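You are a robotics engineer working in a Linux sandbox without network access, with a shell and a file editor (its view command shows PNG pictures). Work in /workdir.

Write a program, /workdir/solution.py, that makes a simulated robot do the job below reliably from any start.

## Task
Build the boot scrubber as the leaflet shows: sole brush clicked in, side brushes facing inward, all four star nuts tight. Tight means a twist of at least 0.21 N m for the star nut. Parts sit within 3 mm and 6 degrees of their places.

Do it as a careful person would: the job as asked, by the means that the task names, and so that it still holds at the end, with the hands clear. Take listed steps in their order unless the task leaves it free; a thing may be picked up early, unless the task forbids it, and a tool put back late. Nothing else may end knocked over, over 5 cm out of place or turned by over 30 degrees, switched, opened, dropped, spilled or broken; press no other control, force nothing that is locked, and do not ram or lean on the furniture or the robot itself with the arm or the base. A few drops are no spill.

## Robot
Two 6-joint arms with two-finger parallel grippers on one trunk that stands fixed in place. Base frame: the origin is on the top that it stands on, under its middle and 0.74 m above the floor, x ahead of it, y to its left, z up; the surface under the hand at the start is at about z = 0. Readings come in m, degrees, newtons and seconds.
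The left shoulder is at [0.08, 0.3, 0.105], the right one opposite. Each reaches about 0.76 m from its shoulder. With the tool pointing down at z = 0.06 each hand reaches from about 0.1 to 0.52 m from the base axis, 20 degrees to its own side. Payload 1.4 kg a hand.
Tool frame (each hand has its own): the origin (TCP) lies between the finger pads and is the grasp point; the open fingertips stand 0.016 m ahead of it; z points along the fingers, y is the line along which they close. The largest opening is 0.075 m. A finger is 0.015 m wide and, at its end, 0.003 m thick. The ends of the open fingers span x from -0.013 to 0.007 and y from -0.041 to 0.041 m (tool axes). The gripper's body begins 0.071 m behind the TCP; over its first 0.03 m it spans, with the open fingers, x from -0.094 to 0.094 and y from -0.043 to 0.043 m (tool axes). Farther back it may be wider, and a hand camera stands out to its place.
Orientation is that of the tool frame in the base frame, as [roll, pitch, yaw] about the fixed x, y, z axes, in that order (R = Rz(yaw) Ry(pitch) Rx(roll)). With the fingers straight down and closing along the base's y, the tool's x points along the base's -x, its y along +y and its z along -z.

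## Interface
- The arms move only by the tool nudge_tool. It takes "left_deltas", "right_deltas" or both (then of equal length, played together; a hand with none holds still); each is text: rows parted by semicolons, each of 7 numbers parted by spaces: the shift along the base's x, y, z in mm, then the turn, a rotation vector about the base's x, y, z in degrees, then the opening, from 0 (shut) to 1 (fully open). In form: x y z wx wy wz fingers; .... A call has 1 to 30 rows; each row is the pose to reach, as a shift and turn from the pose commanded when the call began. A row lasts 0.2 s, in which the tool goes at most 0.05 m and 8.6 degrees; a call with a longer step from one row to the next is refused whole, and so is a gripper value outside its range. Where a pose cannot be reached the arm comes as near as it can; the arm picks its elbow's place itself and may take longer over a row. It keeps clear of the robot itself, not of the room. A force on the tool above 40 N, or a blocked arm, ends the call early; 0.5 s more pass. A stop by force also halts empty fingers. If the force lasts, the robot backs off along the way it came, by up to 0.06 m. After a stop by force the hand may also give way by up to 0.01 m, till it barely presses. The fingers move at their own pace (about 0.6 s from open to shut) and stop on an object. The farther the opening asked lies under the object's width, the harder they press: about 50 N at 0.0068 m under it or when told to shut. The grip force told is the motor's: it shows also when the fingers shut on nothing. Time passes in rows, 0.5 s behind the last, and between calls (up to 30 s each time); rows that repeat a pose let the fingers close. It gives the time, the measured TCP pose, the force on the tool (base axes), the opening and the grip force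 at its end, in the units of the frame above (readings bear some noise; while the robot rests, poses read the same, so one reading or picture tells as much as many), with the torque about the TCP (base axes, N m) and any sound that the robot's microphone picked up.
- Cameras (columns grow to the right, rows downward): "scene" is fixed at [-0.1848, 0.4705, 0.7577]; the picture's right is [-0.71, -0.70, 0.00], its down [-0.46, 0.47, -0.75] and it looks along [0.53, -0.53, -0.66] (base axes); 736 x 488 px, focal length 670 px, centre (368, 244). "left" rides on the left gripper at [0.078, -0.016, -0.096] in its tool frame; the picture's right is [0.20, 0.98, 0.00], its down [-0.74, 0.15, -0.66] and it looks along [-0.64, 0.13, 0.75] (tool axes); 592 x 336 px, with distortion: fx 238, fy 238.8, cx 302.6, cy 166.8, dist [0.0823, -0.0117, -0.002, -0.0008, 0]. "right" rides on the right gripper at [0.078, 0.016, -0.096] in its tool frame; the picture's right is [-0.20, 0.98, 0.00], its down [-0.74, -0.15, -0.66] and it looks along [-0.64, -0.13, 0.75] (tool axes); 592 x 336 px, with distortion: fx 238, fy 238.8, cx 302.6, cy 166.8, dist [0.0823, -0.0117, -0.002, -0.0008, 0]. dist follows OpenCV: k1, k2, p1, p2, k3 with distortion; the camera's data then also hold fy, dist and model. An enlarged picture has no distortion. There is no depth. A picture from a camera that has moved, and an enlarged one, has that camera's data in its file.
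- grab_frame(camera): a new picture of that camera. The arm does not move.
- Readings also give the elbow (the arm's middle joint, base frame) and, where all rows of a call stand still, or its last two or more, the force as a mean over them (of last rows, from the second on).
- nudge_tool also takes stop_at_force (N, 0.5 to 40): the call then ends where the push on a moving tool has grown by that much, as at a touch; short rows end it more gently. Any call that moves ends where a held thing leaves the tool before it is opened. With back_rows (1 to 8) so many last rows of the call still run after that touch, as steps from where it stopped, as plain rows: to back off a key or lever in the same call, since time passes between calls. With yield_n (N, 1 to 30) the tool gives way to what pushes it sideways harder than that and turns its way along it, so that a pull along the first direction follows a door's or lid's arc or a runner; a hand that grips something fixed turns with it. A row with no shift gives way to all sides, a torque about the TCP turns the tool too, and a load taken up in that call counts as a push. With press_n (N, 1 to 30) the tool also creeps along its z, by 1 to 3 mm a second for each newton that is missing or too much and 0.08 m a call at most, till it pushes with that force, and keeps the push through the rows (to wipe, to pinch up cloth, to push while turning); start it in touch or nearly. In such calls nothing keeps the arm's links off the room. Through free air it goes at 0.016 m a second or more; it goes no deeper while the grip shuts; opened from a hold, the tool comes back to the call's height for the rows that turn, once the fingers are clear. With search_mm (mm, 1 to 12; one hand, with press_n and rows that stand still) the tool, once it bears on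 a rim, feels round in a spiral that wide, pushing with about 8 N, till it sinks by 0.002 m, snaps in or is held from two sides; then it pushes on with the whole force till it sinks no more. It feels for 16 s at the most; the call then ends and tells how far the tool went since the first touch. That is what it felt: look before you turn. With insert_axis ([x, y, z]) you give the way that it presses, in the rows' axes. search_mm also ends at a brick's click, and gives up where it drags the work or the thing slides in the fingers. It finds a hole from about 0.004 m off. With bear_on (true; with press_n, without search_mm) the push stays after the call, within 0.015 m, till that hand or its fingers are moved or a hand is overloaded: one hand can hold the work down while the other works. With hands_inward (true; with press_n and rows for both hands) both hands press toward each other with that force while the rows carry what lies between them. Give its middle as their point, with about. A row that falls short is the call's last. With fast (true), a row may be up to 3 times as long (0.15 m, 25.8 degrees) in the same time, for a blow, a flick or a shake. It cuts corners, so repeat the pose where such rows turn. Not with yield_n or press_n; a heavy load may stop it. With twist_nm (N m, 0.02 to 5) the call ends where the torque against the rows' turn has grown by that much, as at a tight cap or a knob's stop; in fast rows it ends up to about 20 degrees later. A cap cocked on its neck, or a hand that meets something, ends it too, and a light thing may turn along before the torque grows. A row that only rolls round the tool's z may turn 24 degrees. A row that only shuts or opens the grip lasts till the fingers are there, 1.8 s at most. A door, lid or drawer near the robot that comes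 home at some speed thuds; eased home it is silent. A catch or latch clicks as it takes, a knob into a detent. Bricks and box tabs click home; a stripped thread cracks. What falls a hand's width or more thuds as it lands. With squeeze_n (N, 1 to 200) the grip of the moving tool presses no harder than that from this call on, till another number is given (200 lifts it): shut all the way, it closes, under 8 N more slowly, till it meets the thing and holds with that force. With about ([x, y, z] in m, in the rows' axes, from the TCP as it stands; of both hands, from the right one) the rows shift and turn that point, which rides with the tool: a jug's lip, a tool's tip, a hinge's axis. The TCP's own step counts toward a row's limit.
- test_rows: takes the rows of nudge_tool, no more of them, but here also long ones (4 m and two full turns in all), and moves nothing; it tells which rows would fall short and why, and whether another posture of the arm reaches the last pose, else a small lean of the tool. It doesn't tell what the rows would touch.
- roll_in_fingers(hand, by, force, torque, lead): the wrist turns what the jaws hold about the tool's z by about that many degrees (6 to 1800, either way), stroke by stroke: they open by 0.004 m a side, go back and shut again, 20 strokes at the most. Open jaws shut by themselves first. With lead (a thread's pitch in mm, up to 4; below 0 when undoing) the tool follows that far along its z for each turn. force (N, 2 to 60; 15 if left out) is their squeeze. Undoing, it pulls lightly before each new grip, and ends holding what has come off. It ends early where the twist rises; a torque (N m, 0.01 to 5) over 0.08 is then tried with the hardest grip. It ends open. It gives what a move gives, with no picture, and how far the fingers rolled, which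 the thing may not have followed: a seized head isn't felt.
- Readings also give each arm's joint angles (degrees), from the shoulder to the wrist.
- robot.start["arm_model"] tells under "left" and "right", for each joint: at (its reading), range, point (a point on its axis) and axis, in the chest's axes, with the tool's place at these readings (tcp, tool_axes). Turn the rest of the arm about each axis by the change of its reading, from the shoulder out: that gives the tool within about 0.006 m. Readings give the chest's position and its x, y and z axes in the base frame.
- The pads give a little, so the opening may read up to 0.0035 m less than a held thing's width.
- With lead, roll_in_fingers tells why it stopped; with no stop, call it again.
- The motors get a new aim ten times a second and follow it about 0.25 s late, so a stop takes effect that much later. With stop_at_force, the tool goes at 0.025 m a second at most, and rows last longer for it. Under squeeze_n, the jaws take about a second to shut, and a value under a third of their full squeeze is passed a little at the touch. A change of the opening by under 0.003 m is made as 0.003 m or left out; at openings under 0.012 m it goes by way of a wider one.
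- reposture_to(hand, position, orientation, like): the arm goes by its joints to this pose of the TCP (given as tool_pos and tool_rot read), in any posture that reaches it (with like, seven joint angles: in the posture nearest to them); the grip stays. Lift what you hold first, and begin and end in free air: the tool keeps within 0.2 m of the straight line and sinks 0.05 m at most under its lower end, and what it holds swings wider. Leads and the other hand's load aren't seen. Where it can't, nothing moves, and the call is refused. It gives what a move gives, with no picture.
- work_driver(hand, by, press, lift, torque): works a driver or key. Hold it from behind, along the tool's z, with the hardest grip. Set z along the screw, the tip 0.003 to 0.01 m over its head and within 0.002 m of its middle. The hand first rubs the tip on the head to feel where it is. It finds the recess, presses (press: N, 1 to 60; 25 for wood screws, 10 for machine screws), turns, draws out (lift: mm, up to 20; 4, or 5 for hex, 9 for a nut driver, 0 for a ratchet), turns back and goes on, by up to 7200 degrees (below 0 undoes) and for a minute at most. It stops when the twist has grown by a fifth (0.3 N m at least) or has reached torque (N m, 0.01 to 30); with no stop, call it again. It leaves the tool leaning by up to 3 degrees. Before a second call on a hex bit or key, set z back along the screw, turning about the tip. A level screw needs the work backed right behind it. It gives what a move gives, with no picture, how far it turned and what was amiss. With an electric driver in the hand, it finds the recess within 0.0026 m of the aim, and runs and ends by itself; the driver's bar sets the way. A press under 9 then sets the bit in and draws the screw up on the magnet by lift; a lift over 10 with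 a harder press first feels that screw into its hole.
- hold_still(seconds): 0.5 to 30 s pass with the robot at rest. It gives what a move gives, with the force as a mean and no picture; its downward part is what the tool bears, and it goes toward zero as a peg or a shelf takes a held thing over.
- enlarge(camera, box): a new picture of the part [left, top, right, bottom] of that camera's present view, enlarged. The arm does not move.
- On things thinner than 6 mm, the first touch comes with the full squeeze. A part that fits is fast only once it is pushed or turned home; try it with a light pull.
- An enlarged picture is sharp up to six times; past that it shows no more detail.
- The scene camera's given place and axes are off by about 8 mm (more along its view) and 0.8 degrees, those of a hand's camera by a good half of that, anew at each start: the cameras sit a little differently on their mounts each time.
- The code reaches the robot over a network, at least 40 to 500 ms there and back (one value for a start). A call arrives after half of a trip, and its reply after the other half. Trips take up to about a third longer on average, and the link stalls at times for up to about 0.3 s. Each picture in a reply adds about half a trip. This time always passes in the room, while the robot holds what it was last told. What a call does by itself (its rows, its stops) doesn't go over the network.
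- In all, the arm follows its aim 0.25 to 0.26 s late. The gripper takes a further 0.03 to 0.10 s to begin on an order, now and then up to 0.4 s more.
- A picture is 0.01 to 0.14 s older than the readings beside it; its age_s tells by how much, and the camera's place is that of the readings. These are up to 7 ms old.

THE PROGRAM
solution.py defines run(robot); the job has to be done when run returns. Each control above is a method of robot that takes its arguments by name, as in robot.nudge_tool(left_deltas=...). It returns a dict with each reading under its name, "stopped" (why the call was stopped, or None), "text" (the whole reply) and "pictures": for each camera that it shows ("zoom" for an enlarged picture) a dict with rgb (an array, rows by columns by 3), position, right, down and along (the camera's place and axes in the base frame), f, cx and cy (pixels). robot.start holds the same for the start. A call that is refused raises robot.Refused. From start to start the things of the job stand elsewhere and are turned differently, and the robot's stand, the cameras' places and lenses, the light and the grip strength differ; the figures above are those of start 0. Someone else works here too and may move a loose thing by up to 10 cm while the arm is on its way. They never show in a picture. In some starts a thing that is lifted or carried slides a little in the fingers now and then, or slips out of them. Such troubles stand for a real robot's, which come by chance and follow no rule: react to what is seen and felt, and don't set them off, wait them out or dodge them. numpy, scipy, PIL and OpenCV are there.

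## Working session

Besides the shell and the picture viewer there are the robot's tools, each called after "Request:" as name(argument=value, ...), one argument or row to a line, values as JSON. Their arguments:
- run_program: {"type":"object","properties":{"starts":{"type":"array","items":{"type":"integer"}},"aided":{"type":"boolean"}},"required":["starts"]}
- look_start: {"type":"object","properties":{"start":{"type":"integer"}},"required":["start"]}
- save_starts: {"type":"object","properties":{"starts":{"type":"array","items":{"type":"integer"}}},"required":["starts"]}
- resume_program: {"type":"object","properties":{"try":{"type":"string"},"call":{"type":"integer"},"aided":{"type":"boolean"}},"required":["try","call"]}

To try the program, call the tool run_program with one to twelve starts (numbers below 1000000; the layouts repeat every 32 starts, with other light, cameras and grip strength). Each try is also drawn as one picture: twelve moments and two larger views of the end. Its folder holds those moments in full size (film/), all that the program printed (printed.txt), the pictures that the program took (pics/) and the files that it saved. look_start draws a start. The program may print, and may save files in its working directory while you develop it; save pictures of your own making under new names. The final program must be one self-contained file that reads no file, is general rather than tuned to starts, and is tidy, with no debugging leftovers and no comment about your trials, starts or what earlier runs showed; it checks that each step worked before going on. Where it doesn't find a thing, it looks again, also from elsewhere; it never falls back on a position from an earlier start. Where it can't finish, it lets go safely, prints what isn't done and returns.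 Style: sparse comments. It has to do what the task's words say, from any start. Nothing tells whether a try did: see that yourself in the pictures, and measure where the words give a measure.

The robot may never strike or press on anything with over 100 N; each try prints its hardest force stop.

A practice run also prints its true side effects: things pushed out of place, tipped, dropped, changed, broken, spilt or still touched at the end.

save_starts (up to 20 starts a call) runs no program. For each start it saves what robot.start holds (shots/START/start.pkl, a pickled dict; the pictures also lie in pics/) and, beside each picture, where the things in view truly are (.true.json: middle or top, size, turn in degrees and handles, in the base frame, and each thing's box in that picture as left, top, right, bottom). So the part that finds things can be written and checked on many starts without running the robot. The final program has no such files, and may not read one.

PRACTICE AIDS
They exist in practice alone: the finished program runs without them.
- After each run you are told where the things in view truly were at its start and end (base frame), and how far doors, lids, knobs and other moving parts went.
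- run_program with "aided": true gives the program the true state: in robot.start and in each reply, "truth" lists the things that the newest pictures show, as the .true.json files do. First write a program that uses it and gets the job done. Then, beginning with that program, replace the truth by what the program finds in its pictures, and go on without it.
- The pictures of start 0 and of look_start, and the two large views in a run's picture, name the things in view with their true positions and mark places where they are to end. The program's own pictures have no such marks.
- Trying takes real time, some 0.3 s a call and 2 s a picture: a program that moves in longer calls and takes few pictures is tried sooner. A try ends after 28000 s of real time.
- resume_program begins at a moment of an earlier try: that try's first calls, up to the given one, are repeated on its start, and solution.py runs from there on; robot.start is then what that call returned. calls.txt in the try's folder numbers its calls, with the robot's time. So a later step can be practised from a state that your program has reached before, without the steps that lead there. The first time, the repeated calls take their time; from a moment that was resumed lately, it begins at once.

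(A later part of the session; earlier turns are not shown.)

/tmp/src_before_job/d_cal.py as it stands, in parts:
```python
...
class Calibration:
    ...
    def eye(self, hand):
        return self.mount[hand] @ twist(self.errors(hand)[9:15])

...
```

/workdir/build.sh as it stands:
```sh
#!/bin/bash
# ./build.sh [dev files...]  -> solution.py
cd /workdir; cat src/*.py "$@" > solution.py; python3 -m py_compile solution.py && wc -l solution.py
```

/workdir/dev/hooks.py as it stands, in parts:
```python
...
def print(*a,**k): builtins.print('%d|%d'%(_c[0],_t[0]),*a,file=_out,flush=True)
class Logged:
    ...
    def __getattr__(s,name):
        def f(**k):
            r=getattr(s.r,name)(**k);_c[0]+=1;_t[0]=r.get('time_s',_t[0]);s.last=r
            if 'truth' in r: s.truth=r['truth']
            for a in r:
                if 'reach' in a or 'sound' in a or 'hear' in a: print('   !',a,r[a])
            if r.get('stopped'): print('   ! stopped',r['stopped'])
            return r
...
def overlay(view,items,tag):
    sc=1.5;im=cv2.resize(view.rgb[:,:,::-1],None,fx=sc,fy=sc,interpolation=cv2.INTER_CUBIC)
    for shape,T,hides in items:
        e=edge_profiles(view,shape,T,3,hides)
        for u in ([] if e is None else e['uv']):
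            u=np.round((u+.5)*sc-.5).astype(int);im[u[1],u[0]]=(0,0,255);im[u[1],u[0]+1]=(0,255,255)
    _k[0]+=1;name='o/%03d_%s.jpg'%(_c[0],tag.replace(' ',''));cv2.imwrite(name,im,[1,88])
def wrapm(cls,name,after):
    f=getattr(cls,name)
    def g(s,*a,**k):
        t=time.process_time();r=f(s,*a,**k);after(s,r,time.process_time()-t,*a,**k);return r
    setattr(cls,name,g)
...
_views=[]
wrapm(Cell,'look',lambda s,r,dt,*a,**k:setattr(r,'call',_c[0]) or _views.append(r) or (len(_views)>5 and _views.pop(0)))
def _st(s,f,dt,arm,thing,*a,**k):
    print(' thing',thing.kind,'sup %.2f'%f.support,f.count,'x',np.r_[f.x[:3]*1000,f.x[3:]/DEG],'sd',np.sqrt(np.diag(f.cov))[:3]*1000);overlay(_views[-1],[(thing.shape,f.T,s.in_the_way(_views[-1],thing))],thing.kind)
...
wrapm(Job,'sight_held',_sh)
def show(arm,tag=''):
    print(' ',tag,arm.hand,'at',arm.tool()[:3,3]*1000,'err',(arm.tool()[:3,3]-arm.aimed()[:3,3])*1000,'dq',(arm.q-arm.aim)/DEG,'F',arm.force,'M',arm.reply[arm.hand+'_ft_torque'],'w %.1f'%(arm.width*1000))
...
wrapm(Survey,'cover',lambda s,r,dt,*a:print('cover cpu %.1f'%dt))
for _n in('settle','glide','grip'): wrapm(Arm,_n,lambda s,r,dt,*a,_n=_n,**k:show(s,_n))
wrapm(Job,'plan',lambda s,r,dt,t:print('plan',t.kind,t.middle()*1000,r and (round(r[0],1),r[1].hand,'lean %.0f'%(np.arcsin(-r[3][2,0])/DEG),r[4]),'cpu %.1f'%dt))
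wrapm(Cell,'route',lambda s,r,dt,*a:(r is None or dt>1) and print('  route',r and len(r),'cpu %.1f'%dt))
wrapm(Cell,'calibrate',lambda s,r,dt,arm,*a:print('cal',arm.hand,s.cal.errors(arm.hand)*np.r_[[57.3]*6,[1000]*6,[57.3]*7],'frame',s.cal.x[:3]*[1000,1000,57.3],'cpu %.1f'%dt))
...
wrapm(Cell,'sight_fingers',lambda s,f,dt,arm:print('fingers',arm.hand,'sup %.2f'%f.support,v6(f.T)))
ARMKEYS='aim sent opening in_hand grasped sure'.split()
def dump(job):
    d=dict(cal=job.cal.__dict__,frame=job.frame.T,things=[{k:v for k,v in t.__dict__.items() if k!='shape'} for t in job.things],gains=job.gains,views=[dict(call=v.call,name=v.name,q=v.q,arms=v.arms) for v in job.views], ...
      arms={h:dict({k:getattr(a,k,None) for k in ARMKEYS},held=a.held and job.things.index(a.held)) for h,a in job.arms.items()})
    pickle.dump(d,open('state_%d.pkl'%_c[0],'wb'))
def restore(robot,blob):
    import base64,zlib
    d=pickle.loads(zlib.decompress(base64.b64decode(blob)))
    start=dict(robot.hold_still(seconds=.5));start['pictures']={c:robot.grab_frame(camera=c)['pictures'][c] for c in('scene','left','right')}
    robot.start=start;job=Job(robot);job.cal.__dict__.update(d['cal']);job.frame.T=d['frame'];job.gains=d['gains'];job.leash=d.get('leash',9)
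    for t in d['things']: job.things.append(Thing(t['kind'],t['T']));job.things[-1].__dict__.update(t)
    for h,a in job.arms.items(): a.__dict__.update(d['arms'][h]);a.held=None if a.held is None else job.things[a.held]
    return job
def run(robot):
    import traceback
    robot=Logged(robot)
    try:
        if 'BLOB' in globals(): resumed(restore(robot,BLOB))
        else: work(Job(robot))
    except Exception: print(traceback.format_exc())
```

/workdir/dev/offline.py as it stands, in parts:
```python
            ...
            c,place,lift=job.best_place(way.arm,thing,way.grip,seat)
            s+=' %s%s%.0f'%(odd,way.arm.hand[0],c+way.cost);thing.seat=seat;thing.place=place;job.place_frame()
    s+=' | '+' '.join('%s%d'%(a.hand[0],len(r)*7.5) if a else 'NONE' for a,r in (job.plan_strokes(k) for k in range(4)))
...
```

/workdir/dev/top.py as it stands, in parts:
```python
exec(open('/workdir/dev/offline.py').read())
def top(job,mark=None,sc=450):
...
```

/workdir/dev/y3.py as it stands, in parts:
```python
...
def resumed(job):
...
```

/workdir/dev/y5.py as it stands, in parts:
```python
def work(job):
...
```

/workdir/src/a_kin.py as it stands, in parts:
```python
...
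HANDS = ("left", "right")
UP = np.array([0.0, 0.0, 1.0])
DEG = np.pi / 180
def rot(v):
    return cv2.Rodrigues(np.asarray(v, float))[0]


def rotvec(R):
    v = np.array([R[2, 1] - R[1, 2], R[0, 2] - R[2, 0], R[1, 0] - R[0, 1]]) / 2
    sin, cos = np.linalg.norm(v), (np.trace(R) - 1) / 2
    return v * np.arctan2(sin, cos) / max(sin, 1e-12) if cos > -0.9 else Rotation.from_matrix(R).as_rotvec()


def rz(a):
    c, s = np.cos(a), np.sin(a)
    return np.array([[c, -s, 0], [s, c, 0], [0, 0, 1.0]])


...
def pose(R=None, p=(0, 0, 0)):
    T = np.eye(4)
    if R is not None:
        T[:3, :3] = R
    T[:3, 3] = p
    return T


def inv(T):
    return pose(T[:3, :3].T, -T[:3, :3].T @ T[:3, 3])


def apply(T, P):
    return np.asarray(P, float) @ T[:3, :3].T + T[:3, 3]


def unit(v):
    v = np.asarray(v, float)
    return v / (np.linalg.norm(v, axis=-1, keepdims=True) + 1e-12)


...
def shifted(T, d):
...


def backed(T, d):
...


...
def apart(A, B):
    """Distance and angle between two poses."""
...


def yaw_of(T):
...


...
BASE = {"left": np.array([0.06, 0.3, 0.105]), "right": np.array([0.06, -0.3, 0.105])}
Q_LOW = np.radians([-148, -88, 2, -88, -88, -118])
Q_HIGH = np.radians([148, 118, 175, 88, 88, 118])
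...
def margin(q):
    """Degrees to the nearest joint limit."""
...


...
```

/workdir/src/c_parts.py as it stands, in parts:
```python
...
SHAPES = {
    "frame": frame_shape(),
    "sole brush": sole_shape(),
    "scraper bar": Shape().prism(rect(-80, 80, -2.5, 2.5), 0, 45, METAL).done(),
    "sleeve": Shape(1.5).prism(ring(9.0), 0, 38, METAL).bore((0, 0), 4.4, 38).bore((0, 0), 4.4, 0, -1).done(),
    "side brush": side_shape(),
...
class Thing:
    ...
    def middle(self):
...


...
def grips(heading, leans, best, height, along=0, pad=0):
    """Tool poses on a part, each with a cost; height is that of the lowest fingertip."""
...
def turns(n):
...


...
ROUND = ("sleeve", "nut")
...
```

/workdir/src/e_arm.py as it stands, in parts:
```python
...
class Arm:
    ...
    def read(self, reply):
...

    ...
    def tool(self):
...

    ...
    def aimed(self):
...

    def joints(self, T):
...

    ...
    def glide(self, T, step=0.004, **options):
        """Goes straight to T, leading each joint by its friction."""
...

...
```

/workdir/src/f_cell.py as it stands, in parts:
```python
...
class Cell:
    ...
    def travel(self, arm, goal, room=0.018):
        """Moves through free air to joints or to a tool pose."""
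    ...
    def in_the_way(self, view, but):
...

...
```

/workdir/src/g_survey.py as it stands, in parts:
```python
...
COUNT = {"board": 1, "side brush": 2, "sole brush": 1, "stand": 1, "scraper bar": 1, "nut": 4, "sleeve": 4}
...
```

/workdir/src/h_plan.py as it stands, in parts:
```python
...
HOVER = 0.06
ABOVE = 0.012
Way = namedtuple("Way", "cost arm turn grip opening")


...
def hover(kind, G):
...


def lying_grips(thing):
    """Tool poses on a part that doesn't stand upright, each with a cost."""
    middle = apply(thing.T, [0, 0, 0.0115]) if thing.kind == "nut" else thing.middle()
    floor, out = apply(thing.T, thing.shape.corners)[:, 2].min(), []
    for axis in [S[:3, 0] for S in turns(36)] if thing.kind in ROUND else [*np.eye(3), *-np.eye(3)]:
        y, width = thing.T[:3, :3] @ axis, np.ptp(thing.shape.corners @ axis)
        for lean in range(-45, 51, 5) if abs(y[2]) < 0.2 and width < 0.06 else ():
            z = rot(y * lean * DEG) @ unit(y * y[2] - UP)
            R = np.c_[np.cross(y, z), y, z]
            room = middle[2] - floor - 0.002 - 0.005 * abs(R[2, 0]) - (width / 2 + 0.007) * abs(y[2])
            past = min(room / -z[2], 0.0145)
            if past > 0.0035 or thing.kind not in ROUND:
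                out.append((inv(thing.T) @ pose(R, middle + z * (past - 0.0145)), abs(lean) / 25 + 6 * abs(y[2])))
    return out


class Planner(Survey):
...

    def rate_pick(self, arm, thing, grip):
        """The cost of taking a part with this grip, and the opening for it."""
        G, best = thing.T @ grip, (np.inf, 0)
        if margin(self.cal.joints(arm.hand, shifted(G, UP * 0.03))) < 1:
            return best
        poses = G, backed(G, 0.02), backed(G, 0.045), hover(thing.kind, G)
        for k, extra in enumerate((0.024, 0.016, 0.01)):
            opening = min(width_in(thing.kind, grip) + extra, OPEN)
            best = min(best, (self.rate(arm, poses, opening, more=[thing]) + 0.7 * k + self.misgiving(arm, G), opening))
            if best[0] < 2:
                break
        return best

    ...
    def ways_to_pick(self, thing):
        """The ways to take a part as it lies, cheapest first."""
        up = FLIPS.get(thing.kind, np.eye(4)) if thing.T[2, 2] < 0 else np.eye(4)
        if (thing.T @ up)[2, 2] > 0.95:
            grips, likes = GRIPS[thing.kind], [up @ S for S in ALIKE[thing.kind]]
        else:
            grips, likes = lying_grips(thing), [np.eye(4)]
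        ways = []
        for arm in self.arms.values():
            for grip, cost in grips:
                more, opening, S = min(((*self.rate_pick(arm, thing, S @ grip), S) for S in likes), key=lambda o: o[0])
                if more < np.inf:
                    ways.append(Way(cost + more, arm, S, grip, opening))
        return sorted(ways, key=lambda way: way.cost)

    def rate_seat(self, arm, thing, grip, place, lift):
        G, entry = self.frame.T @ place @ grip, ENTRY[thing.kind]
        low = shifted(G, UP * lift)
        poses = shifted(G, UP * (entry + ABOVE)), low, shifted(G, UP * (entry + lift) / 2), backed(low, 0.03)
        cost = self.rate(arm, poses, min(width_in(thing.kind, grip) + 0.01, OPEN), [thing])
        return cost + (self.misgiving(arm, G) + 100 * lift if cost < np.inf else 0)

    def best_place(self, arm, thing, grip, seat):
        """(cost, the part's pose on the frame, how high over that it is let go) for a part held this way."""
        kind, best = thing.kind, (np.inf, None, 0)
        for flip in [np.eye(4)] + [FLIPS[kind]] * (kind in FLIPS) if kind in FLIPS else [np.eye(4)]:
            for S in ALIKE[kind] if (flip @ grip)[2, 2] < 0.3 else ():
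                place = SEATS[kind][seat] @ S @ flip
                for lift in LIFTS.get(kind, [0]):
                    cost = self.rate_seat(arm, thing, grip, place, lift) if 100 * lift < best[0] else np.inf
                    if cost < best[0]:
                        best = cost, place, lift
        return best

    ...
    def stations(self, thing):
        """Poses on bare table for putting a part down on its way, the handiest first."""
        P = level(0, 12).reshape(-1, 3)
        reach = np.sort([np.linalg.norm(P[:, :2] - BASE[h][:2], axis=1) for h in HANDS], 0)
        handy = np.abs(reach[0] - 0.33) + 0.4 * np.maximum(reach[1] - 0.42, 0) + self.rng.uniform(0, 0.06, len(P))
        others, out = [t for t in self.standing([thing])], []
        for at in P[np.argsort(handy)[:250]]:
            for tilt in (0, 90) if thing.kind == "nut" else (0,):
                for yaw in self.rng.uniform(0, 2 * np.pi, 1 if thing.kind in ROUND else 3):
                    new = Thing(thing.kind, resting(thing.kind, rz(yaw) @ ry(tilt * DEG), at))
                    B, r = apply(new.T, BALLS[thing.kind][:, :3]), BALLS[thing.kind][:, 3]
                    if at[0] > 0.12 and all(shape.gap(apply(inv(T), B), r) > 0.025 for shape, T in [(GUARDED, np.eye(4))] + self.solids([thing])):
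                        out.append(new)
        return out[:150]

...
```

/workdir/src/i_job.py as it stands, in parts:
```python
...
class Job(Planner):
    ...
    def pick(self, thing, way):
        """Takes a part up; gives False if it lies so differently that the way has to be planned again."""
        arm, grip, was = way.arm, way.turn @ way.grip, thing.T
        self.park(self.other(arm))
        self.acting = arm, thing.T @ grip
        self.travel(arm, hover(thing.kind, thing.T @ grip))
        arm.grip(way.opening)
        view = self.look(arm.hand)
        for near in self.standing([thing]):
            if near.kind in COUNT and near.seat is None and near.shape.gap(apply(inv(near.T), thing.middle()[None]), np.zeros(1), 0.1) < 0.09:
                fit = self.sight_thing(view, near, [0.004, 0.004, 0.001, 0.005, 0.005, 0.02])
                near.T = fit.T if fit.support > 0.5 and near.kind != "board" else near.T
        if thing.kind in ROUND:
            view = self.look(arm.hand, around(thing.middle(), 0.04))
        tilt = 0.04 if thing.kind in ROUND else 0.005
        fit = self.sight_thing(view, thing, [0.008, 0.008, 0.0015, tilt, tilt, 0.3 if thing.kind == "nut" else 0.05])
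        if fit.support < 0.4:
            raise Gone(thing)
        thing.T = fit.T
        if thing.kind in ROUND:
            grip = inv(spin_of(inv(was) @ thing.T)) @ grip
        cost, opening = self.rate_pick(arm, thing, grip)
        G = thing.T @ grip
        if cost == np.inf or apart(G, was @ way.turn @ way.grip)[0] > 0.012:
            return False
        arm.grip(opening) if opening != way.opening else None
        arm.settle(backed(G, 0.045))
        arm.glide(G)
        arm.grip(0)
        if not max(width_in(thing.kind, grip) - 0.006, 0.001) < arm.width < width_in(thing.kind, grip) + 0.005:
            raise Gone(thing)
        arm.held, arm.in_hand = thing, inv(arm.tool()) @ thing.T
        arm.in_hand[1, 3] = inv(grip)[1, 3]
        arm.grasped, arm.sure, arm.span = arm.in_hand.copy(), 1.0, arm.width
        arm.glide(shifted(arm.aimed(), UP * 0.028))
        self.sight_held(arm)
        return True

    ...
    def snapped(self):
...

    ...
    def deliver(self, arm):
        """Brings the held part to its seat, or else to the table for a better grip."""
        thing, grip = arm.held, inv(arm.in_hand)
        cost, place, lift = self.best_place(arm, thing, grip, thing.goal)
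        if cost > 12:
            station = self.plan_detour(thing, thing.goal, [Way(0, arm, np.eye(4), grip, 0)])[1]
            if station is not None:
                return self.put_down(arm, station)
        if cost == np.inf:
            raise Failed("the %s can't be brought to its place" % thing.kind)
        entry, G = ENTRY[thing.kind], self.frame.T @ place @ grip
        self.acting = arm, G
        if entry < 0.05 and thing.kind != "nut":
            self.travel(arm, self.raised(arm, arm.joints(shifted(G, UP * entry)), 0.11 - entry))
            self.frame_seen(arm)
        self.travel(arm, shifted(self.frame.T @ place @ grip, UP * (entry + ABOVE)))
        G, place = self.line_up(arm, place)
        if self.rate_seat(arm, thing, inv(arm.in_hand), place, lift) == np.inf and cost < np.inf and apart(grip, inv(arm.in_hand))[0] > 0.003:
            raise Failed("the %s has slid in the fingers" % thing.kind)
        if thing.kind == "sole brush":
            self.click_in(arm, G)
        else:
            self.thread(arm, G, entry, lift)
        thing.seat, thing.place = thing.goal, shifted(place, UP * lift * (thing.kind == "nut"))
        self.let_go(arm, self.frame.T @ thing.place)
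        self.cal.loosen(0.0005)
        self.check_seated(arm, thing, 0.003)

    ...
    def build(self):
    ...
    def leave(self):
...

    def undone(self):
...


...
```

View /workdir/dev/v/top.png

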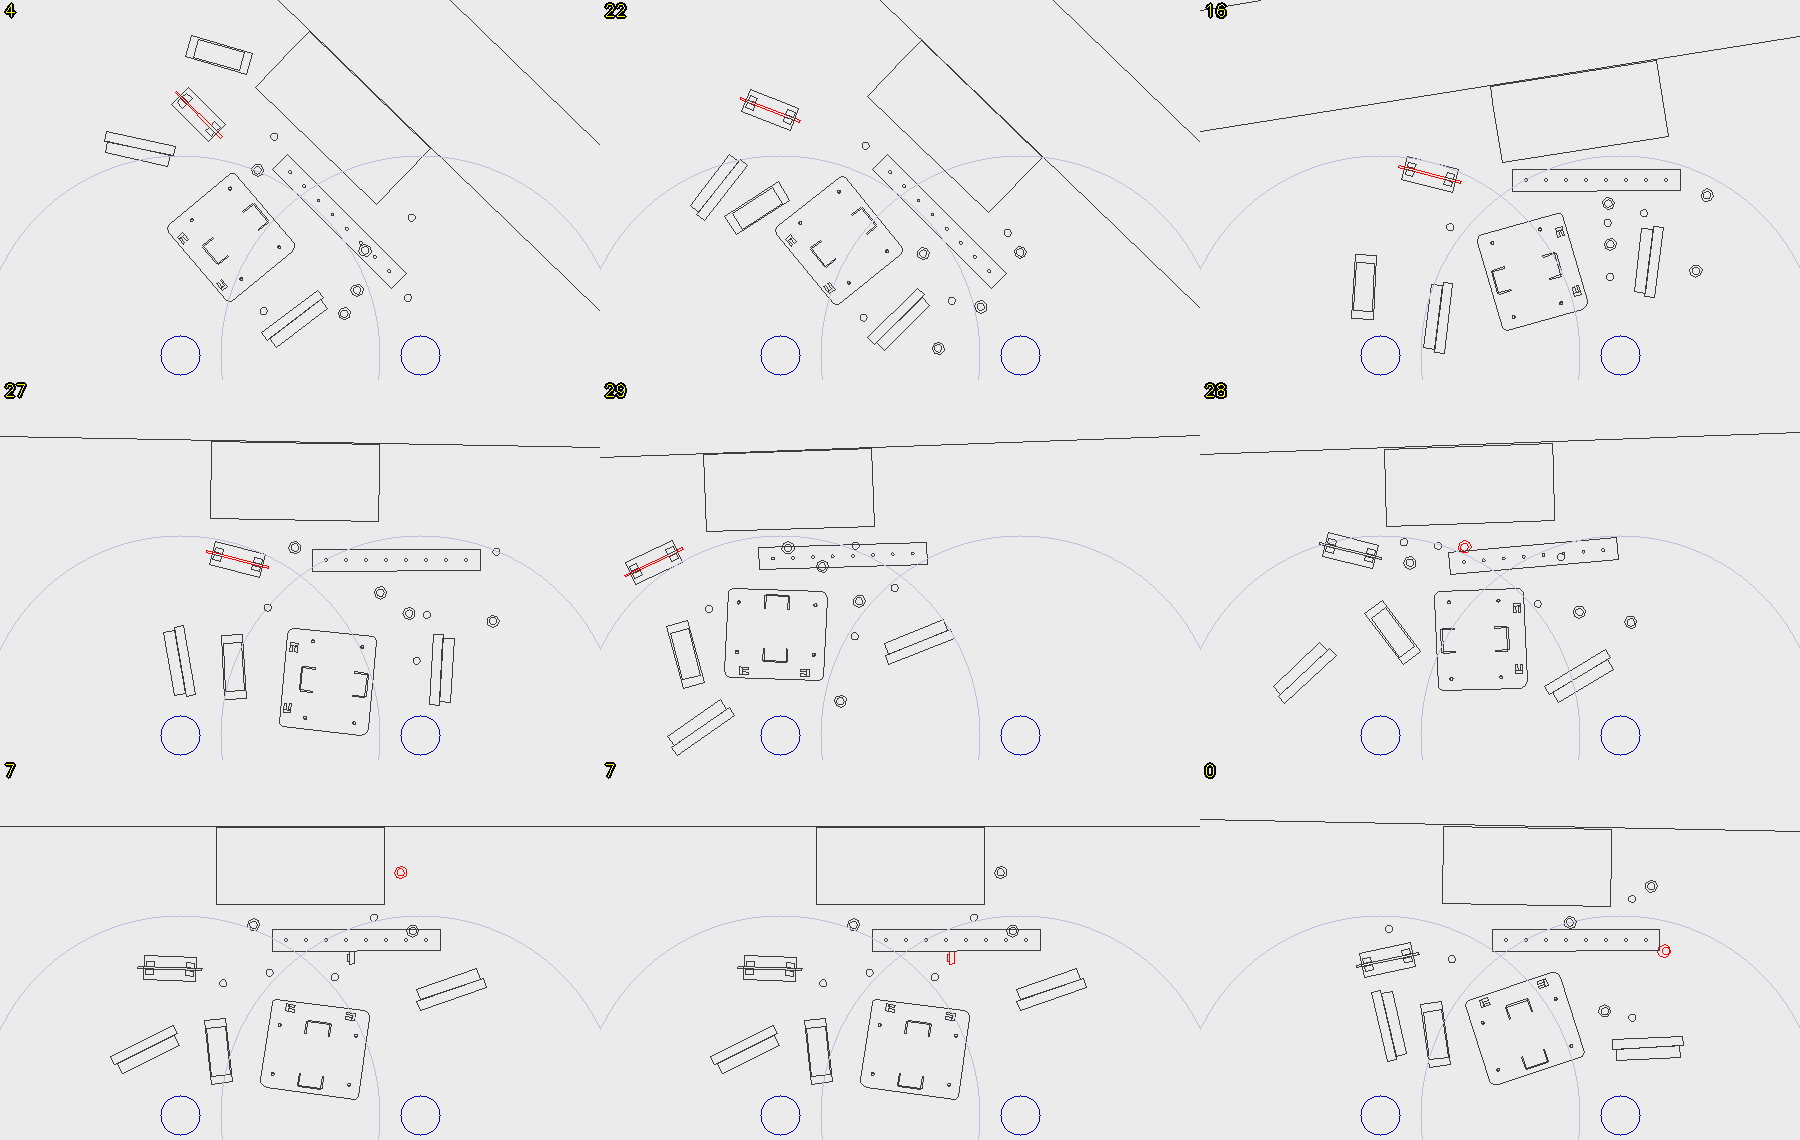

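```bash
cd /workdir && python3 - <<'E'
p='src/h_plan.py';s=open(p).read()
s=s.replace('Way = namedtuple("Way", "cost arm turn grip opening")','Way = namedtuple("Way", "cost arm turn grip opening skew", defaults=[0, np.eye(4)])')
s=s.replace('''    for axis in [S[:3, 0] for S in turns(36)] if thing.kind in ROUND else [*np.eye(3), *-np.eye(3)]:
''','''    for axis in [S[:3, 0] for S in turns(36 if thing.kind in ROUND else 4)] + [UP, -UP]:
''')
s=s.replace('''    def rate_pick(self, arm, thing, grip):
        """The cost of taking a part with this grip, and the opening for it."""
        G, best = thing.T @ grip, (np.inf, 0)
        if margin(self.cal.joints(arm.hand, shifted(G, UP * 0.03))) < 1:
''','''    def rate_pick(self, arm, thing, grip, skew=np.eye(4)):
        """The cost of taking a part with this grip, and the opening for it."""
        G, best = thing.T @ grip @ skew, (np.inf, 0)
        if margin(self.cal.joints(arm.hand, lifted(G, skew))) < 1:
''')
s=s.replace('''def lying_grips(''','''def lifted(G, skew):
    return shifted(G, G[:3, :3] @ skew[:3, :3] @ G[2, :3] * 0.03)


def lying_grips(''')
s=s.replace('''                    ways.append(Way(cost + more, arm, S, grip, opening))
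        return sorted(ways, key=lambda way: way.cost)
''','''                    ways.append(Way(cost + more, arm, S, grip, opening))
        if grips and sum(way.cost < 6 for way in ways) < 3:
            ways += self.odd_ways(thing, [(S @ grip, cost) for S in likes for grip, cost in grips])
        return sorted(ways, key=lambda way: way.cost)

    def odd_ways(self, thing, grips):
        """Variations of the usual grips for a part that is far off or hemmed in. With a skew, the part turns to meet the pads."""
        ways, draw = [], self.rng.uniform
        for k in range(4000):
            arm, (grip, cost) = self.arms[HANDS[k % 2]], grips[self.rng.integers(len(grips))]
            G = thing.T @ pose(rz(draw(-0.25, 0.25) * (thing.kind in ROUND))) @ grip
            lengthwise = unit(np.cross(G[:3, 1], UP))
            shallow, along, tilt = draw(0, 0.007), draw(-0.012, 0.012) * (thing.kind not in ROUND), draw(-1, 1) * SKEW.get(thing.kind, 0.2)
            grip, skew = inv(thing.T) @ shifted(backed(G, shallow), lengthwise * along), pose(rot(lengthwise @ G[:3, :3] * tilt))
            more, opening = self.rate_pick(arm, thing, grip, skew)
            if more < np.inf:
                ways.append(Way(cost + more + 1 + 300 * shallow + 60 * abs(along) + 12 * abs(tilt), arm, np.eye(4), grip, opening, skew))
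            if len(ways) == 60:
                break
        return sorted(ways, key=lambda way: way.cost)[:15]
''')
s=s.replace("for tilt in (0, 90) if thing.kind == \"nut\" else (0,):","for tilt in (0, 90) if thing.kind in ROUND and abs(thing.T[2, 2]) < 0.95 or thing.kind == \"nut\" and thing.T[2, 2] < 0 else (0,):")
s=s.replace("ABOVE = 0.012\n",'ABOVE = 0.012\nSKEW = {"scraper bar": 0.45}\n')
open(p,'w').write(s)
p='src/i_job.py';s=open(p).read()
s=s.replace('''        self.acting = arm, thing.T @ grip
        self.travel(arm, hover(thing.kind, thing.T @ grip))''','''        self.acting = arm, thing.T @ grip @ way.skew
        self.travel(arm, hover(thing.kind, self.acting[1]))''')
s=s.replace('''        cost, opening = self.rate_pick(arm, thing, grip)
        G = thing.T @ grip
        if cost == np.inf or apart(G, was @ way.turn @ way.grip)[0] > 0.012:''','''        cost, opening = self.rate_pick(arm, thing, grip, way.skew)
        G = thing.T @ grip @ way.skew
        if cost == np.inf or apart(G, self.acting[1])[0] > 0.012:''')
s=s.replace("inv(arm.tool()) @ thing.T\n","inv(arm.tool()) @ G @ inv(grip)\n")
s=s.replace("        arm.glide(shifted(arm.aimed(), UP * 0.028))\n","        arm.glide(lifted(arm.aimed(), way.skew))\n")
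s=s.replace("[Way(0, arm, np.eye(4), grip, 0)]","[Way(0, arm, np.eye(4), grip)]")
open(p,'w').write(s)
p='src/a_kin.py';s=open(p).read()
s=s.replace("Q_LOW = np.radians([-148, -88, 2,","Q_LOW = np.radians([-148, -88, 22,");open(p,'w').write(s)
p='dev/offline.py';s=open(p).read()
s=s.replace("s+=' %s%s%.0f'%(odd,way.arm.hand[0],c+way.cost)","s+=' %s%s%.0f'%(odd,way.arm.hand[0],c+way.cost)+('(sk%.0f)'%(np.linalg.norm(rotvec(way.skew[:3,:3]))/DEG))*(not np.allclose(way.skew,np.eye(4)))")
open(p,'w').write(s)
E
export OMP_NUM_THREADS=1 OPENBLAS_NUM_THREADS=1; (python3 dev/offline.py 0 4 7 11 15 16 8 > /tmp/o1.txt 2>&1 &); timeout 560 python3 dev/offline.py 22 27 28 29 30 31 19 23 > /tmp/o2.txt 2>&1; sleep 25; cat /tmp/o1.txt /tmp/o2.txt
```

```text
0 15s  |so l2 |sc l2 |sl l2 l2 r2 r2 |si l2 r4 |nu r2 r3 r3 ~r7(sk0) | r225 r225 l225 l225
4 10s  |so NONE(0 ways,0.81,0.20) |sc l5(sk7) |sl r2 r2 l2 l2 |si l2 l3 |nu l2 l3 r3 r4 | l225 l142 l225 l180
7 15s  |so l2 |sc l2 |sl r2 l2 r2 l2 |si r2 l2 |nu l2 r3 r8(sk8) ~DETr3s> ~l3 | r225 r225 l225 l225
11 16s  |so r2 |sc l2 |sl r2 l2 r2 l2 |si r2 l2 |nu r2 r2 l3 ~r8(sk0) | r187 r225 r225 r127
15 10s  |so l2 |sc l5(sk7) |sl r2 l2 l2 l2 |si l2 r3 |nu r2 r3 l4 ~r10 | l157 r150 l225 r225
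16 13s  |so DETl1s> l2 |sc DETl1s> r1 |sl r2 l2 r2 r2 |si l2 r2 |nu r2 r2 r2 r3 | r225 r225 r172 l157
8 11s  |so l2 |sc DETl1s> r1 |sl r2 l2 r2 r2 |si r2 r7 |nu r2 r2 r3 r3 | r225 r225 r157 l150
22 11s  |so l2 |sc l9(sk18) |sl r2 l2 r2 l2 |si l2 l2 |nu l2 l2 r2 l3 | l225 l142 l225 l172
27 14s  |so l2 |sc l5(sk7) |sl l2 r2 r2 r2 |si DETl0s> r2 DETr1s> r2 |nu r2 r2 r2 l3 | r187 r225 l225 r195
28 17s  |so l2 |sc l2 |sl l2 l2 r2 r2 |si l2 l2 |nu r2 l2 r3 r6(sk2) | l225 l225 l142 l172
29 11s  |so l2 |sc l7(sk13) |sl l2 l2 l2 l2 |si l2 l2 |nu l2 l2 l3 l3 | l225 l225 l225 l225
30 22s  |so r2 |sc l2 |sl l2 l2 r2 ~DETr10s> ~r4 |si r2 l2 |nu r2 r2 l2 r3 | l195 l150 r225 r225
31 12s  |so l2 |sc l2 |sl l2 l2 r2 ~l8 |si l2 r3 |nu r2 r3 r3 r4 | l225 l165 r225 r225
19 18s  |so l2 |sc l2 |sl r2 r2 r2 ~r5 |si l2 DETr0s> r2 |nu r2 r2 r3 r3 | l225 r225 l225 r225
23 7s  |so l3 |sc l2 |sl l2 l2 l2 |si l2 |nu r2 r2 r3 r7 | l225 l165 l225 l225
```

```bash
cd /workdir && python3 - <<'E'
p='dev/hooks.py';s=open(p).read()
a=s.index("def _st(");b=s.index("def show(")
s=s[:a]+'''def _st(s,f,dt,view,thing,*a,**k):
    print(' thing',thing.kind,'sup %.2f'%f.support,f.count,'x',np.r_[f.x[:3]*1000,f.x[3:]/DEG]);overlay(view,[(thing.shape,f.T,s.in_the_way(view,thing))],thing.kind)
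wrapm(Job,'sight_thing',_st)
def _sh(s,f,dt,arm):
    print(' held sup %.2f'%f.support,f.count,'x',np.r_[f.x[:3]*1000,f.x[3:]/DEG],'cpu %.1f'%dt);overlay(_views[-1],[(arm.held.shape,f.T,())],'held')
wrapm(Job,'sight_held',_sh)
'''+s[b:]
s=s.replace("for _n in('settle','glide','grip')","for _n in('settle','glide','grip','push','wiggle')").replace("show(s,_n))","show(s,_n+(' %g'%a[1] if _n=='push' else '')))")
a=s.index("wrapm(Job,'plan'");b=s.index("wrapm(Cell,'route'")
s=s[:a]+'''def _lean(G): return np.arccos(-G[2,2].clip(-1,1))/DEG*(1 if G[2,0]<0 else -1)
def _way(t,w): return w and '%s cost %.1f lean %.0f skew %.0f open %.0f'%(w.arm.hand,w.cost,_lean(t.T@w.turn@w.grip),np.linalg.norm(rotvec(w.skew[:3,:3]))/DEG,w.opening*1000)
wrapm(Job,'next_move',lambda s,r,dt,k:print('PLAN',k,r[0].middle()*1000,'tilt %.0f'%(np.arccos(r[0].T[2,2].clip(-1,1))/DEG),'seat',r[1],_way(r[0],r[2]),'cpu %.1f'%dt))
wrapm(Job,'plan_detour',lambda s,r,dt,t,*a:print('DETOUR',t.kind,_way(t,r[0]),r[1] is not None and r[1][:3,3]*1000,'cpu %.1f'%dt))
wrapm(Job,'plan_strokes',lambda s,r,dt,k:print('STROKES',k,r[0] and (r[0].hand,len(r[1]),round(_lean(r[1][0]))),'cpu %.1f'%dt))
wrapm(Job,'misfit',lambda s,r,dt,v,t,F:print('MISFIT',t.kind,'%.1f'%(r*1000)))
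wrapm(Arm,'screw',lambda s,r,dt,*a:show(s,'SCREW %.0f %s lag %.1f'%(r[0]/DEG,r[1],yaw_of(s.tool()@inv(s.aimed()))/DEG)))
def before(cls,name,fn):
    f=getattr(cls,name)
    def g(s,*a,**k): fn(s,*a,**k);return f(s,*a,**k)
    setattr(cls,name,g)
before(Job,'adopt',lambda s,kind,found,need:print('ADOPT',kind,need,' '.join('%.2f(%.0f,%.0f,@%.0f)'%(v,*apply(T,SHAPES[kind].middle)[:2]*1000,np.arccos(T[2,2].clip(-1,1))/DEG) for v,T in sorted(found,key=lambda f:-f[0])[:COUNT[kind]+2])))
before(Job,'recover',lambda s,why:print('TROUBLE',why))
for _n in('fetch','deliver','tighten','press_home'): before(Job,_n,lambda s,*a,_n=_n:(print('STEP',_n,'cpu %.0f'%time.process_time()),dump(s)))
before(Job,'survey_again',lambda s,*a:(print('STEP survey_again',a),dump(s)))
wrapm(Job,'survey_again',lambda s,r,dt,*a:dump(s))
'''+s[b:]
s=s.replace("ARMKEYS='aim sent opening in_hand grasped sure'","ARMKEYS='aim sent opening in_hand grasped sure span'").replace("leash=job.leash,","leash=job.leash,snap=job.snapped(),mishaps=job.mishaps,")
s=s.replace("job.leash=d.get('leash',9)","job.leash=d.get('leash',9);job.heard.append('snap'*d['snap']);job.mishaps=d['mishaps']")
a=s.index("def run(robot):")
s=s[:a]+'''_run=run
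def run(robot):
    import traceback
    robot=Logged(robot)
    try:
        if 'BLOB' in globals():
            job=restore(robot,BLOB)
            if 'resumed' in globals(): resumed(job)
            else: job.survey=lambda:None;job.build();job.leave();print('END',job.undone())
        elif 'work' in globals(): work(Job(robot))
        else: _run(robot)
    except Exception: print('CRASH',traceback.format_exc())
    import resource;print('CPU %.0f s, %.0f MB'%(time.process_time(),resource.getrusage(resource.RUSAGE_SELF).ru_maxrss/1024))
'''
s=s.replace("if 'reach' in a or 'sound' in a or 'hear' in a","if 'reach' in a or 'sound' in a or 'hear' in a or 'twist' in a")
open(p,'w').write(s)
E
./build.sh dev/hooks.py
```

```text
2222 solution.py
```

Request:
run_program(
  starts=[14,6,3,31],
)

```text
start 14: the program ran to its end; ended at 1409 s after 637 calls; force stops 0; side effects: none; picture: runs/022_start14/film.png
truly, at the start (base frame, m): scrubber frame middle [0.258, 0.071, 0.058], turned 94.0 degrees; side brush middle [0.229, 0.44, 0.022], turned -95.0 degrees; side brush middle [0.238, -0.238, 0.022], turned 155.0 degrees; scraper bar middle [0.469, 0.357, 0.031], turned -91.0 degrees; spacer sleeve middle [0.402, 0.43, 0.019], turned 60.0 degrees; spacer sleeve middle [0.563, 0.426, 0.019], turned -16.0 degrees; spacer sleeve middle [0.414, 0.184, 0.019], turned 104.0 degrees; spacer sleeve middle [0.421, -0.142, 0.019], turned -28.0 degrees; sole brush middle [0.3, 0.324, 0.023], turned -108.0 degrees; star nut middle [0.537, -0.328, 0.009], turned -113.0 degrees; star nut middle [0.554, 0.215, 0.009], turned -108.0 degrees; star nut middle [0.371, -0.286, 0.009], turned -1.0 degrees; star nut middle [0.437, -0.198, 0.009], turned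 0.0 degrees; slotted stand middle [0.469, 0.357, 0.013], turned -91.0 degrees; long peg board middle [0.5, -0.04, 0.01], turned -90.0 degrees; leaflet middle [0.691, 0.087, 0.133], turned -91.0 degrees
truly, at the end (base frame, m): scrubber frame middle [0.258, 0.071, 0.058], turned 94.0 degrees; side brush middle [0.238, 0.153, 0.076], turned -86.0 degrees; side brush middle [0.249, -0.012, 0.076], turned 94.0 degrees; scraper bar middle [0.351, 0.076, 0.039], turned 93.0 degrees; sole brush middle [0.244, 0.07, 0.039], turned -86.0 degrees; star nut middle [0.176, 0.162, 0.114], turned -47.0 degrees; star nut middle [0.3, 0.17, 0.107], turned -154.0 degrees; star nut middle [0.188, -0.029, 0.107], turned 47.0 degrees; star nut middle [0.312, -0.022, 0.107], turned 2.0 degrees; slotted stand middle [0.467, 0.357, 0.013], turned -92.0 degrees

start 6: the program ran to its end; ended at 1839 s after 797 calls; force stops 0; side effects: none; picture: runs/022_start6/film.png
truly, at the start (base frame, m): scrubber frame middle [0.291, -0.001, 0.058], turned 102.0 degrees; side brush middle [0.31, 0.402, 0.022], turned -1.0 degrees; side brush middle [0.206, -0.289, 0.022], turned -170.0 degrees; scraper bar middle [0.465, 0.306, 0.031], turned -89.0 degrees; spacer sleeve middle [0.411, 0.202, 0.019], turned 29.0 degrees; spacer sleeve middle [0.533, 0.149, 0.019], turned -133.0 degrees; spacer sleeve middle [0.469, 0.143, 0.019], turned 101.0 degrees; spacer sleeve middle [0.595, -0.256, 0.019], turned -100.0 degrees; sole brush middle [0.26, 0.257, 0.023], turned -97.0 degrees; star nut middle [0.396, -0.423, 0.009], turned -79.0 degrees; star nut middle [0.549, -0.07, 0.009], turned -13.0 degrees; star nut middle [0.579, -0.363, 0.009], turned -35.0 degrees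; star nut middle [0.423, -0.202, 0.009], turned 148.0 degrees; slotted stand middle [0.465, 0.306, 0.013], turned -89.0 degrees; long peg board middle [0.5, -0.14, 0.01], turned -90.0 degrees; leaflet middle [0.69, 0.015, 0.133], turned -93.0 degrees
truly, at the end (base frame, m): scrubber frame middle [0.291, -0.001, 0.058], turned 102.0 degrees; side brush middle [0.259, 0.077, 0.076], turned -78.0 degrees; side brush middle [0.293, -0.085, 0.076], turned 102.0 degrees; scraper bar middle [0.383, 0.018, 0.039], turned -78.0 degrees; spacer sleeve middle [0.317, 0.103, 0.035], turned -131.0 degrees; spacer sleeve middle [0.236, -0.11, 0.035], turned 57.0 degrees; spacer sleeve middle [0.357, -0.085, 0.035], turned -104.0 degrees; sole brush middle [0.277, -0.004, 0.039], turned -78.0 degrees; star nut middle [0.357, -0.085, 0.107], turned -63.0 degrees; star nut middle [0.317, 0.103, 0.107], turned 7.0 degrees; star nut middle [0.196, 0.077, 0.107], turned 1.0 degrees; star nut middle [0.236, -0.111, 0.107], turned 160.0 degrees; slotted stand middle [0.465, 0.306, 0.013], turned -89.0 degrees

start 3: the program ran to its end; ended at 994 s after 473 calls; force stops 0; side effects: none; picture: runs/022_start3/film.png
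truly, at the start (base frame, m): scrubber frame middle [0.243, 0.03, 0.058], turned -169.0 degrees; side brush middle [0.215, 0.371, 0.022], turned 137.0 degrees; side brush middle [0.332, -0.29, 0.022], turned -34.0 degrees; scraper bar middle [0.476, 0.201, 0.031], turned -103.0 degrees; spacer sleeve middle [0.447, -0.039, 0.019], turned 97.0 degrees; spacer sleeve middle [0.435, -0.097, 0.019], turned -145.0 degrees; spacer sleeve middle [0.375, -0.159, 0.019], turned 113.0 degrees; spacer sleeve middle [0.426, -0.168, 0.019], turned 121.0 degrees; sole brush middle [0.374, 0.337, 0.023], turned -4.0 degrees; star nut middle [0.552, 0.09, 0.009], turned -41.0 degrees; star nut middle [0.597, -0.151, 0.009], turned -101.0 degrees; star nut middle [0.426, 0.04, 0.009], turned 36.0 degrees; star nut middle [0.094, -0.173, 0.009], turned 29.0 degrees; slotted stand middle [0.476, 0.201, 0.013], turned -103.0 degrees; long peg board middle [0.5, -0.14, 0.01], turned -90.0 degrees; leaflet middle [0.697, 0.102, 0.133], turned -89.0 degrees
truly, at the end (base frame, m): scrubber frame middle [0.243, 0.03, 0.058], turned -169.0 degrees; side brush middle [0.326, 0.032, 0.076], turned -169.0 degrees; side brush middle [0.164, 0.0, 0.076], turned 11.0 degrees; scraper bar middle [0.224, 0.122, 0.039], turned 11.0 degrees; sole brush middle [0.245, 0.016, 0.039], turned -169.0 degrees; star nut middle [0.328, 0.095, 0.114], turned -78.0 degrees; star nut middle [0.597, -0.151, 0.009], turned -101.0 degrees; star nut middle [0.139, 0.058, 0.107], turned 16.0 degrees; star nut middle [0.094, -0.173, 0.009], turned 29.0 degrees

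start 31: the program ran to its end; ended at 927 s after 426 calls; force stops 0; side effects: none; picture: runs/022_start31/film.png
truly, at the start (base frame, m): scrubber frame middle [0.283, -0.007, 0.058], turned -99.0 degrees; side brush middle [0.305, 0.282, 0.022], turned 55.0 degrees; side brush middle [0.29, -0.218, 0.022], turned -87.0 degrees; scraper bar middle [0.456, 0.31, 0.031], turned -97.0 degrees; spacer sleeve middle [0.533, 0.343, 0.019], turned 112.0 degrees; spacer sleeve middle [0.194, 0.169, 0.019], turned -107.0 degrees; spacer sleeve middle [0.529, 0.129, 0.019], turned 5.0 degrees; spacer sleeve middle [0.442, 0.089, 0.008], turned 58.0 degrees; sole brush middle [0.297, 0.445, 0.023], turned -55.0 degrees; star nut middle [0.447, -0.396, 0.009], turned -136.0 degrees; star nut middle [0.548, -0.066, 0.009], turned 95.0 degrees; star nut middle [0.145, -0.214, 0.009], turned 134.0 degrees; star nut middle [0.613, -0.347, 0.009], turned -173.0 degrees; slotted stand middle [0.456, 0.31, 0.013], turned -97.0 degrees; long peg board middle [0.482, -0.144, 0.01], turned -92.0 degrees; leaflet middle [0.686, 0.013, 0.133], turned -90.0 degrees
truly, at the end (base frame, m): scrubber frame middle [0.283, -0.007, 0.058], turned -99.0 degrees; side brush middle [0.286, -0.09, 0.076], turned 81.0 degrees; side brush middle [0.309, 0.072, 0.076], turned -99.0 degrees; scraper bar middle [0.19, 0.007, 0.039], turned 81.0 degrees; spacer sleeve middle [0.221, -0.096, 0.035], turned -34.0 degrees; spacer sleeve middle [0.344, -0.114, 0.035], turned 158.0 degrees; sole brush middle [0.297, -0.009, 0.039], turned -99.0 degrees; star nut middle [0.344, -0.114, 0.114], turned -85.0 degrees; star nut middle [0.548, -0.066, 0.009], turned 95.0 degrees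; star nut middle [0.613, -0.347, 0.009], turned -173.0 degrees; slotted stand middle [0.454, 0.311, 0.013], turned -97.0 degrees
```

```bash
cd /workdir && for s in 14 6 3 31; do echo == $s; grep -E "TROUBLE|CRASH|Stopped|Not done|built|CPU|STROKES|DETOUR|stopped" runs/022_start$s/out.txt | cut -c1-170 | awk '{k=$2$3$4$5; if(k!=p)print; p=k}' | head -24; done; grep -n -A28 STROKES runs/022_start31/out.txt | head -60 | cut -c1-220
```

```text
== 14
316|590 STROKES 1 ('right', 30, 5) cpu 0.8
373|768    ! stopped stopped in row 5 (right hand): the torque grew by the amount asked; the commanded pose is now the measured one
411|830 STROKES 0 ('right', 23, 10) cpu 0.6
471|1016    ! stopped stopped in row 10 (right hand): the torque grew by the amount asked; the commanded pose is now the measured one
505|1076 STROKES 2 ('left', 30, 5) cpu 0.5
562|1253    ! stopped stopped in row 6 (left hand): the torque grew by the amount asked; the commanded pose is now the measured one
596|1318 STROKES 3 ('left', 26, 5) cpu 0.7
601|1331 TROUBLE the frame isn't where it was
636|1405 Stopped: the frame isn't to be seen
637|1409 Not done: 1 nut not tight
637|1409 CPU 76 s, 321 MB
== 6
253|483 TROUBLE the sleeve doesn't go in
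328|633 TROUBLE the frame isn't where it was
349|675 DETOUR side brush right cost 0.0 lean 10 skew 0 open 0 [ 306. -294.   -0.] cpu 0.4
368|718 TROUBLE the frame isn't where it was
391|768 DETOUR side brush right cost 0.0 lean 40 skew 0 open 0 [198. 174.  -0.] cpu 0.5
453|903 STROKES 1 ('right', 30, 5) cpu 0.6
510|1083    ! stopped stopped in row 5 (right hand): the torque grew by the amount asked; the commanded pose is now the measured one
538|1133 STROKES 0 ('right', 21, 10) cpu 0.5
601|1319    ! stopped stopped in row 12 (right hand): the torque grew by the amount asked; the commanded pose is now the measured one
633|1380 STROKES 3 ('left', 30, 0) cpu 0.9
692|1568    ! stopped stopped in row 5 (left hand): the torque grew by the amount asked; the commanded pose is now the measured one
729|1637 STROKES 2 ('left', 30, 0) cpu 0.6
788|1825    ! stopped stopped in row 5 (left hand): the torque grew by the amount asked; the commanded pose is now the measured one
797|1838 The boot scrubber is built.
797|1838 CPU 72 s, 326 MB
== 3
294|564 DETOUR side brush left cost 1.2 lean 0 skew 0 open 75 [378. 282.   0.] cpu 0.4
348|682 STROKES 2 ('left', 30, 5) cpu 0.7
406|863    ! stopped stopped in row 6 (left hand): the torque grew by the amount asked; the commanded pose is now the measured one
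434|911 STROKES 0 ('left', 30, 0) cpu 0.6
437|917 TROUBLE the frame isn't where it was
472|990 Stopped: the frame isn't to be seen
473|994 Not done: 2 nut not in place; 3 nut not tight
473|994 CPU 65 s, 324 MB
== 31
219|455 DETOUR sleeve left cost 1.4 lean 10 skew 0 open 42 [377.58 335.     9.  ] cpu 7.6
342|755 TROUBLE the side brush doesn't go in
386|837 STROKES 3 ('right', 30, 10) cpu 0.6
389|843 TROUBLE the frame isn't where it was
425|922 Stopped: the frame isn't to be seen
426|926 Not done: 3 nut not in place; 4 nut not tight
426|926 CPU 90 s, 324 MB
327:386|837 STROKES 3 ('right', 30, 10) cpu 0.6
328-388|843   grip right at [ 356.75 -118.54  171.01] err [7.93 2.04 2.14] dq [-0.2  -0.41  0.1  -2.09 -0.51  0.52] F [ 0.8 -0.8 -0.2] M [0.02, -0.05, 0.0] w 45.6
329-389|843  frame right sup 0.20 343 x [ 0.34 -0.74 -0.03 -0.05 -0.03  0.04] sd [0.42 0.71 0.38] REJECTED
330-389|843  frame right sup 0.32 311 x [ 0.04 -4.32 -0.05 -0.01 -0.01 -0.77] sd [0.56 0.46 0.39] REJECTED
331-389|843 TROUBLE the frame isn't where it was
332-390|845   grip right at [ 356.65 -118.45  170.91] err [7.83 2.14 2.04] dq [-0.18 -0.42  0.14 -2.1  -0.5   0.44] F [-0.4  0.6 -0.2] M [-0.01, 0.01, 0.0] w 45.6
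333-391|846   grip right at [ 356.65 -118.45  170.91] err [7.83 2.14 2.04] dq [-0.18 -0.42  0.14 -2.1  -0.5   0.44] F [-0.2 -0.3  0. ] M [0.03, -0.04, 0.01] w 59.6
334-394|854 find_frame scene False [0.32, 0.32, 0.32, 0.32]
335-396|859 find_frame left False [0.32, 0.32, 0.32, 0.32]
336-397|859 find_frame scene False [0.32, 0.32, 0.32, 0.32]
337-400|869 find_frame right False [0.32, 0.32, 0.32, 0.32]
338-401|869 find_frame scene False [0.32, 0.32, 0.32, 0.32]
339-404|878 find_frame left False [0.32, 0.32, 0.32, 0.32]
340-405|878 find_frame scene False [0.32, 0.32, 0.32, 0.32]
341-408|886 find_frame right False [0.32, 0.32, 0.32, 0.32]
342-409|886 find_frame scene False [0.32, 0.32, 0.32, 0.32]
343-412|895 find_frame left False [0.32, 0.32, 0.32, 0.32]
344-413|895 find_frame scene False [0.32, 0.32, 0.32, 0.32]
345-416|906 find_frame right False [0.32, 0.32, 0.32, 0.32]
346-417|906 find_frame scene False [0.32, 0.32, 0.32, 0.32]
347-420|915 find_frame left False [0.32, 0.32, 0.32, 0.32]
348-421|915 find_frame scene False [0.32, 0.32, 0.32, 0.32]
349-424|922 find_frame right False [0.32, 0.32, 0.32, 0.32]
350-425|922 find_frame scene False [0.32, 0.32, 0.32, 0.32]
351-425|922 Stopped: the frame isn't to be seen
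352-426|926 Not done: 3 nut not in place; 4 nut not tight
353-426|926 CPU 90 s, 324 MB
```

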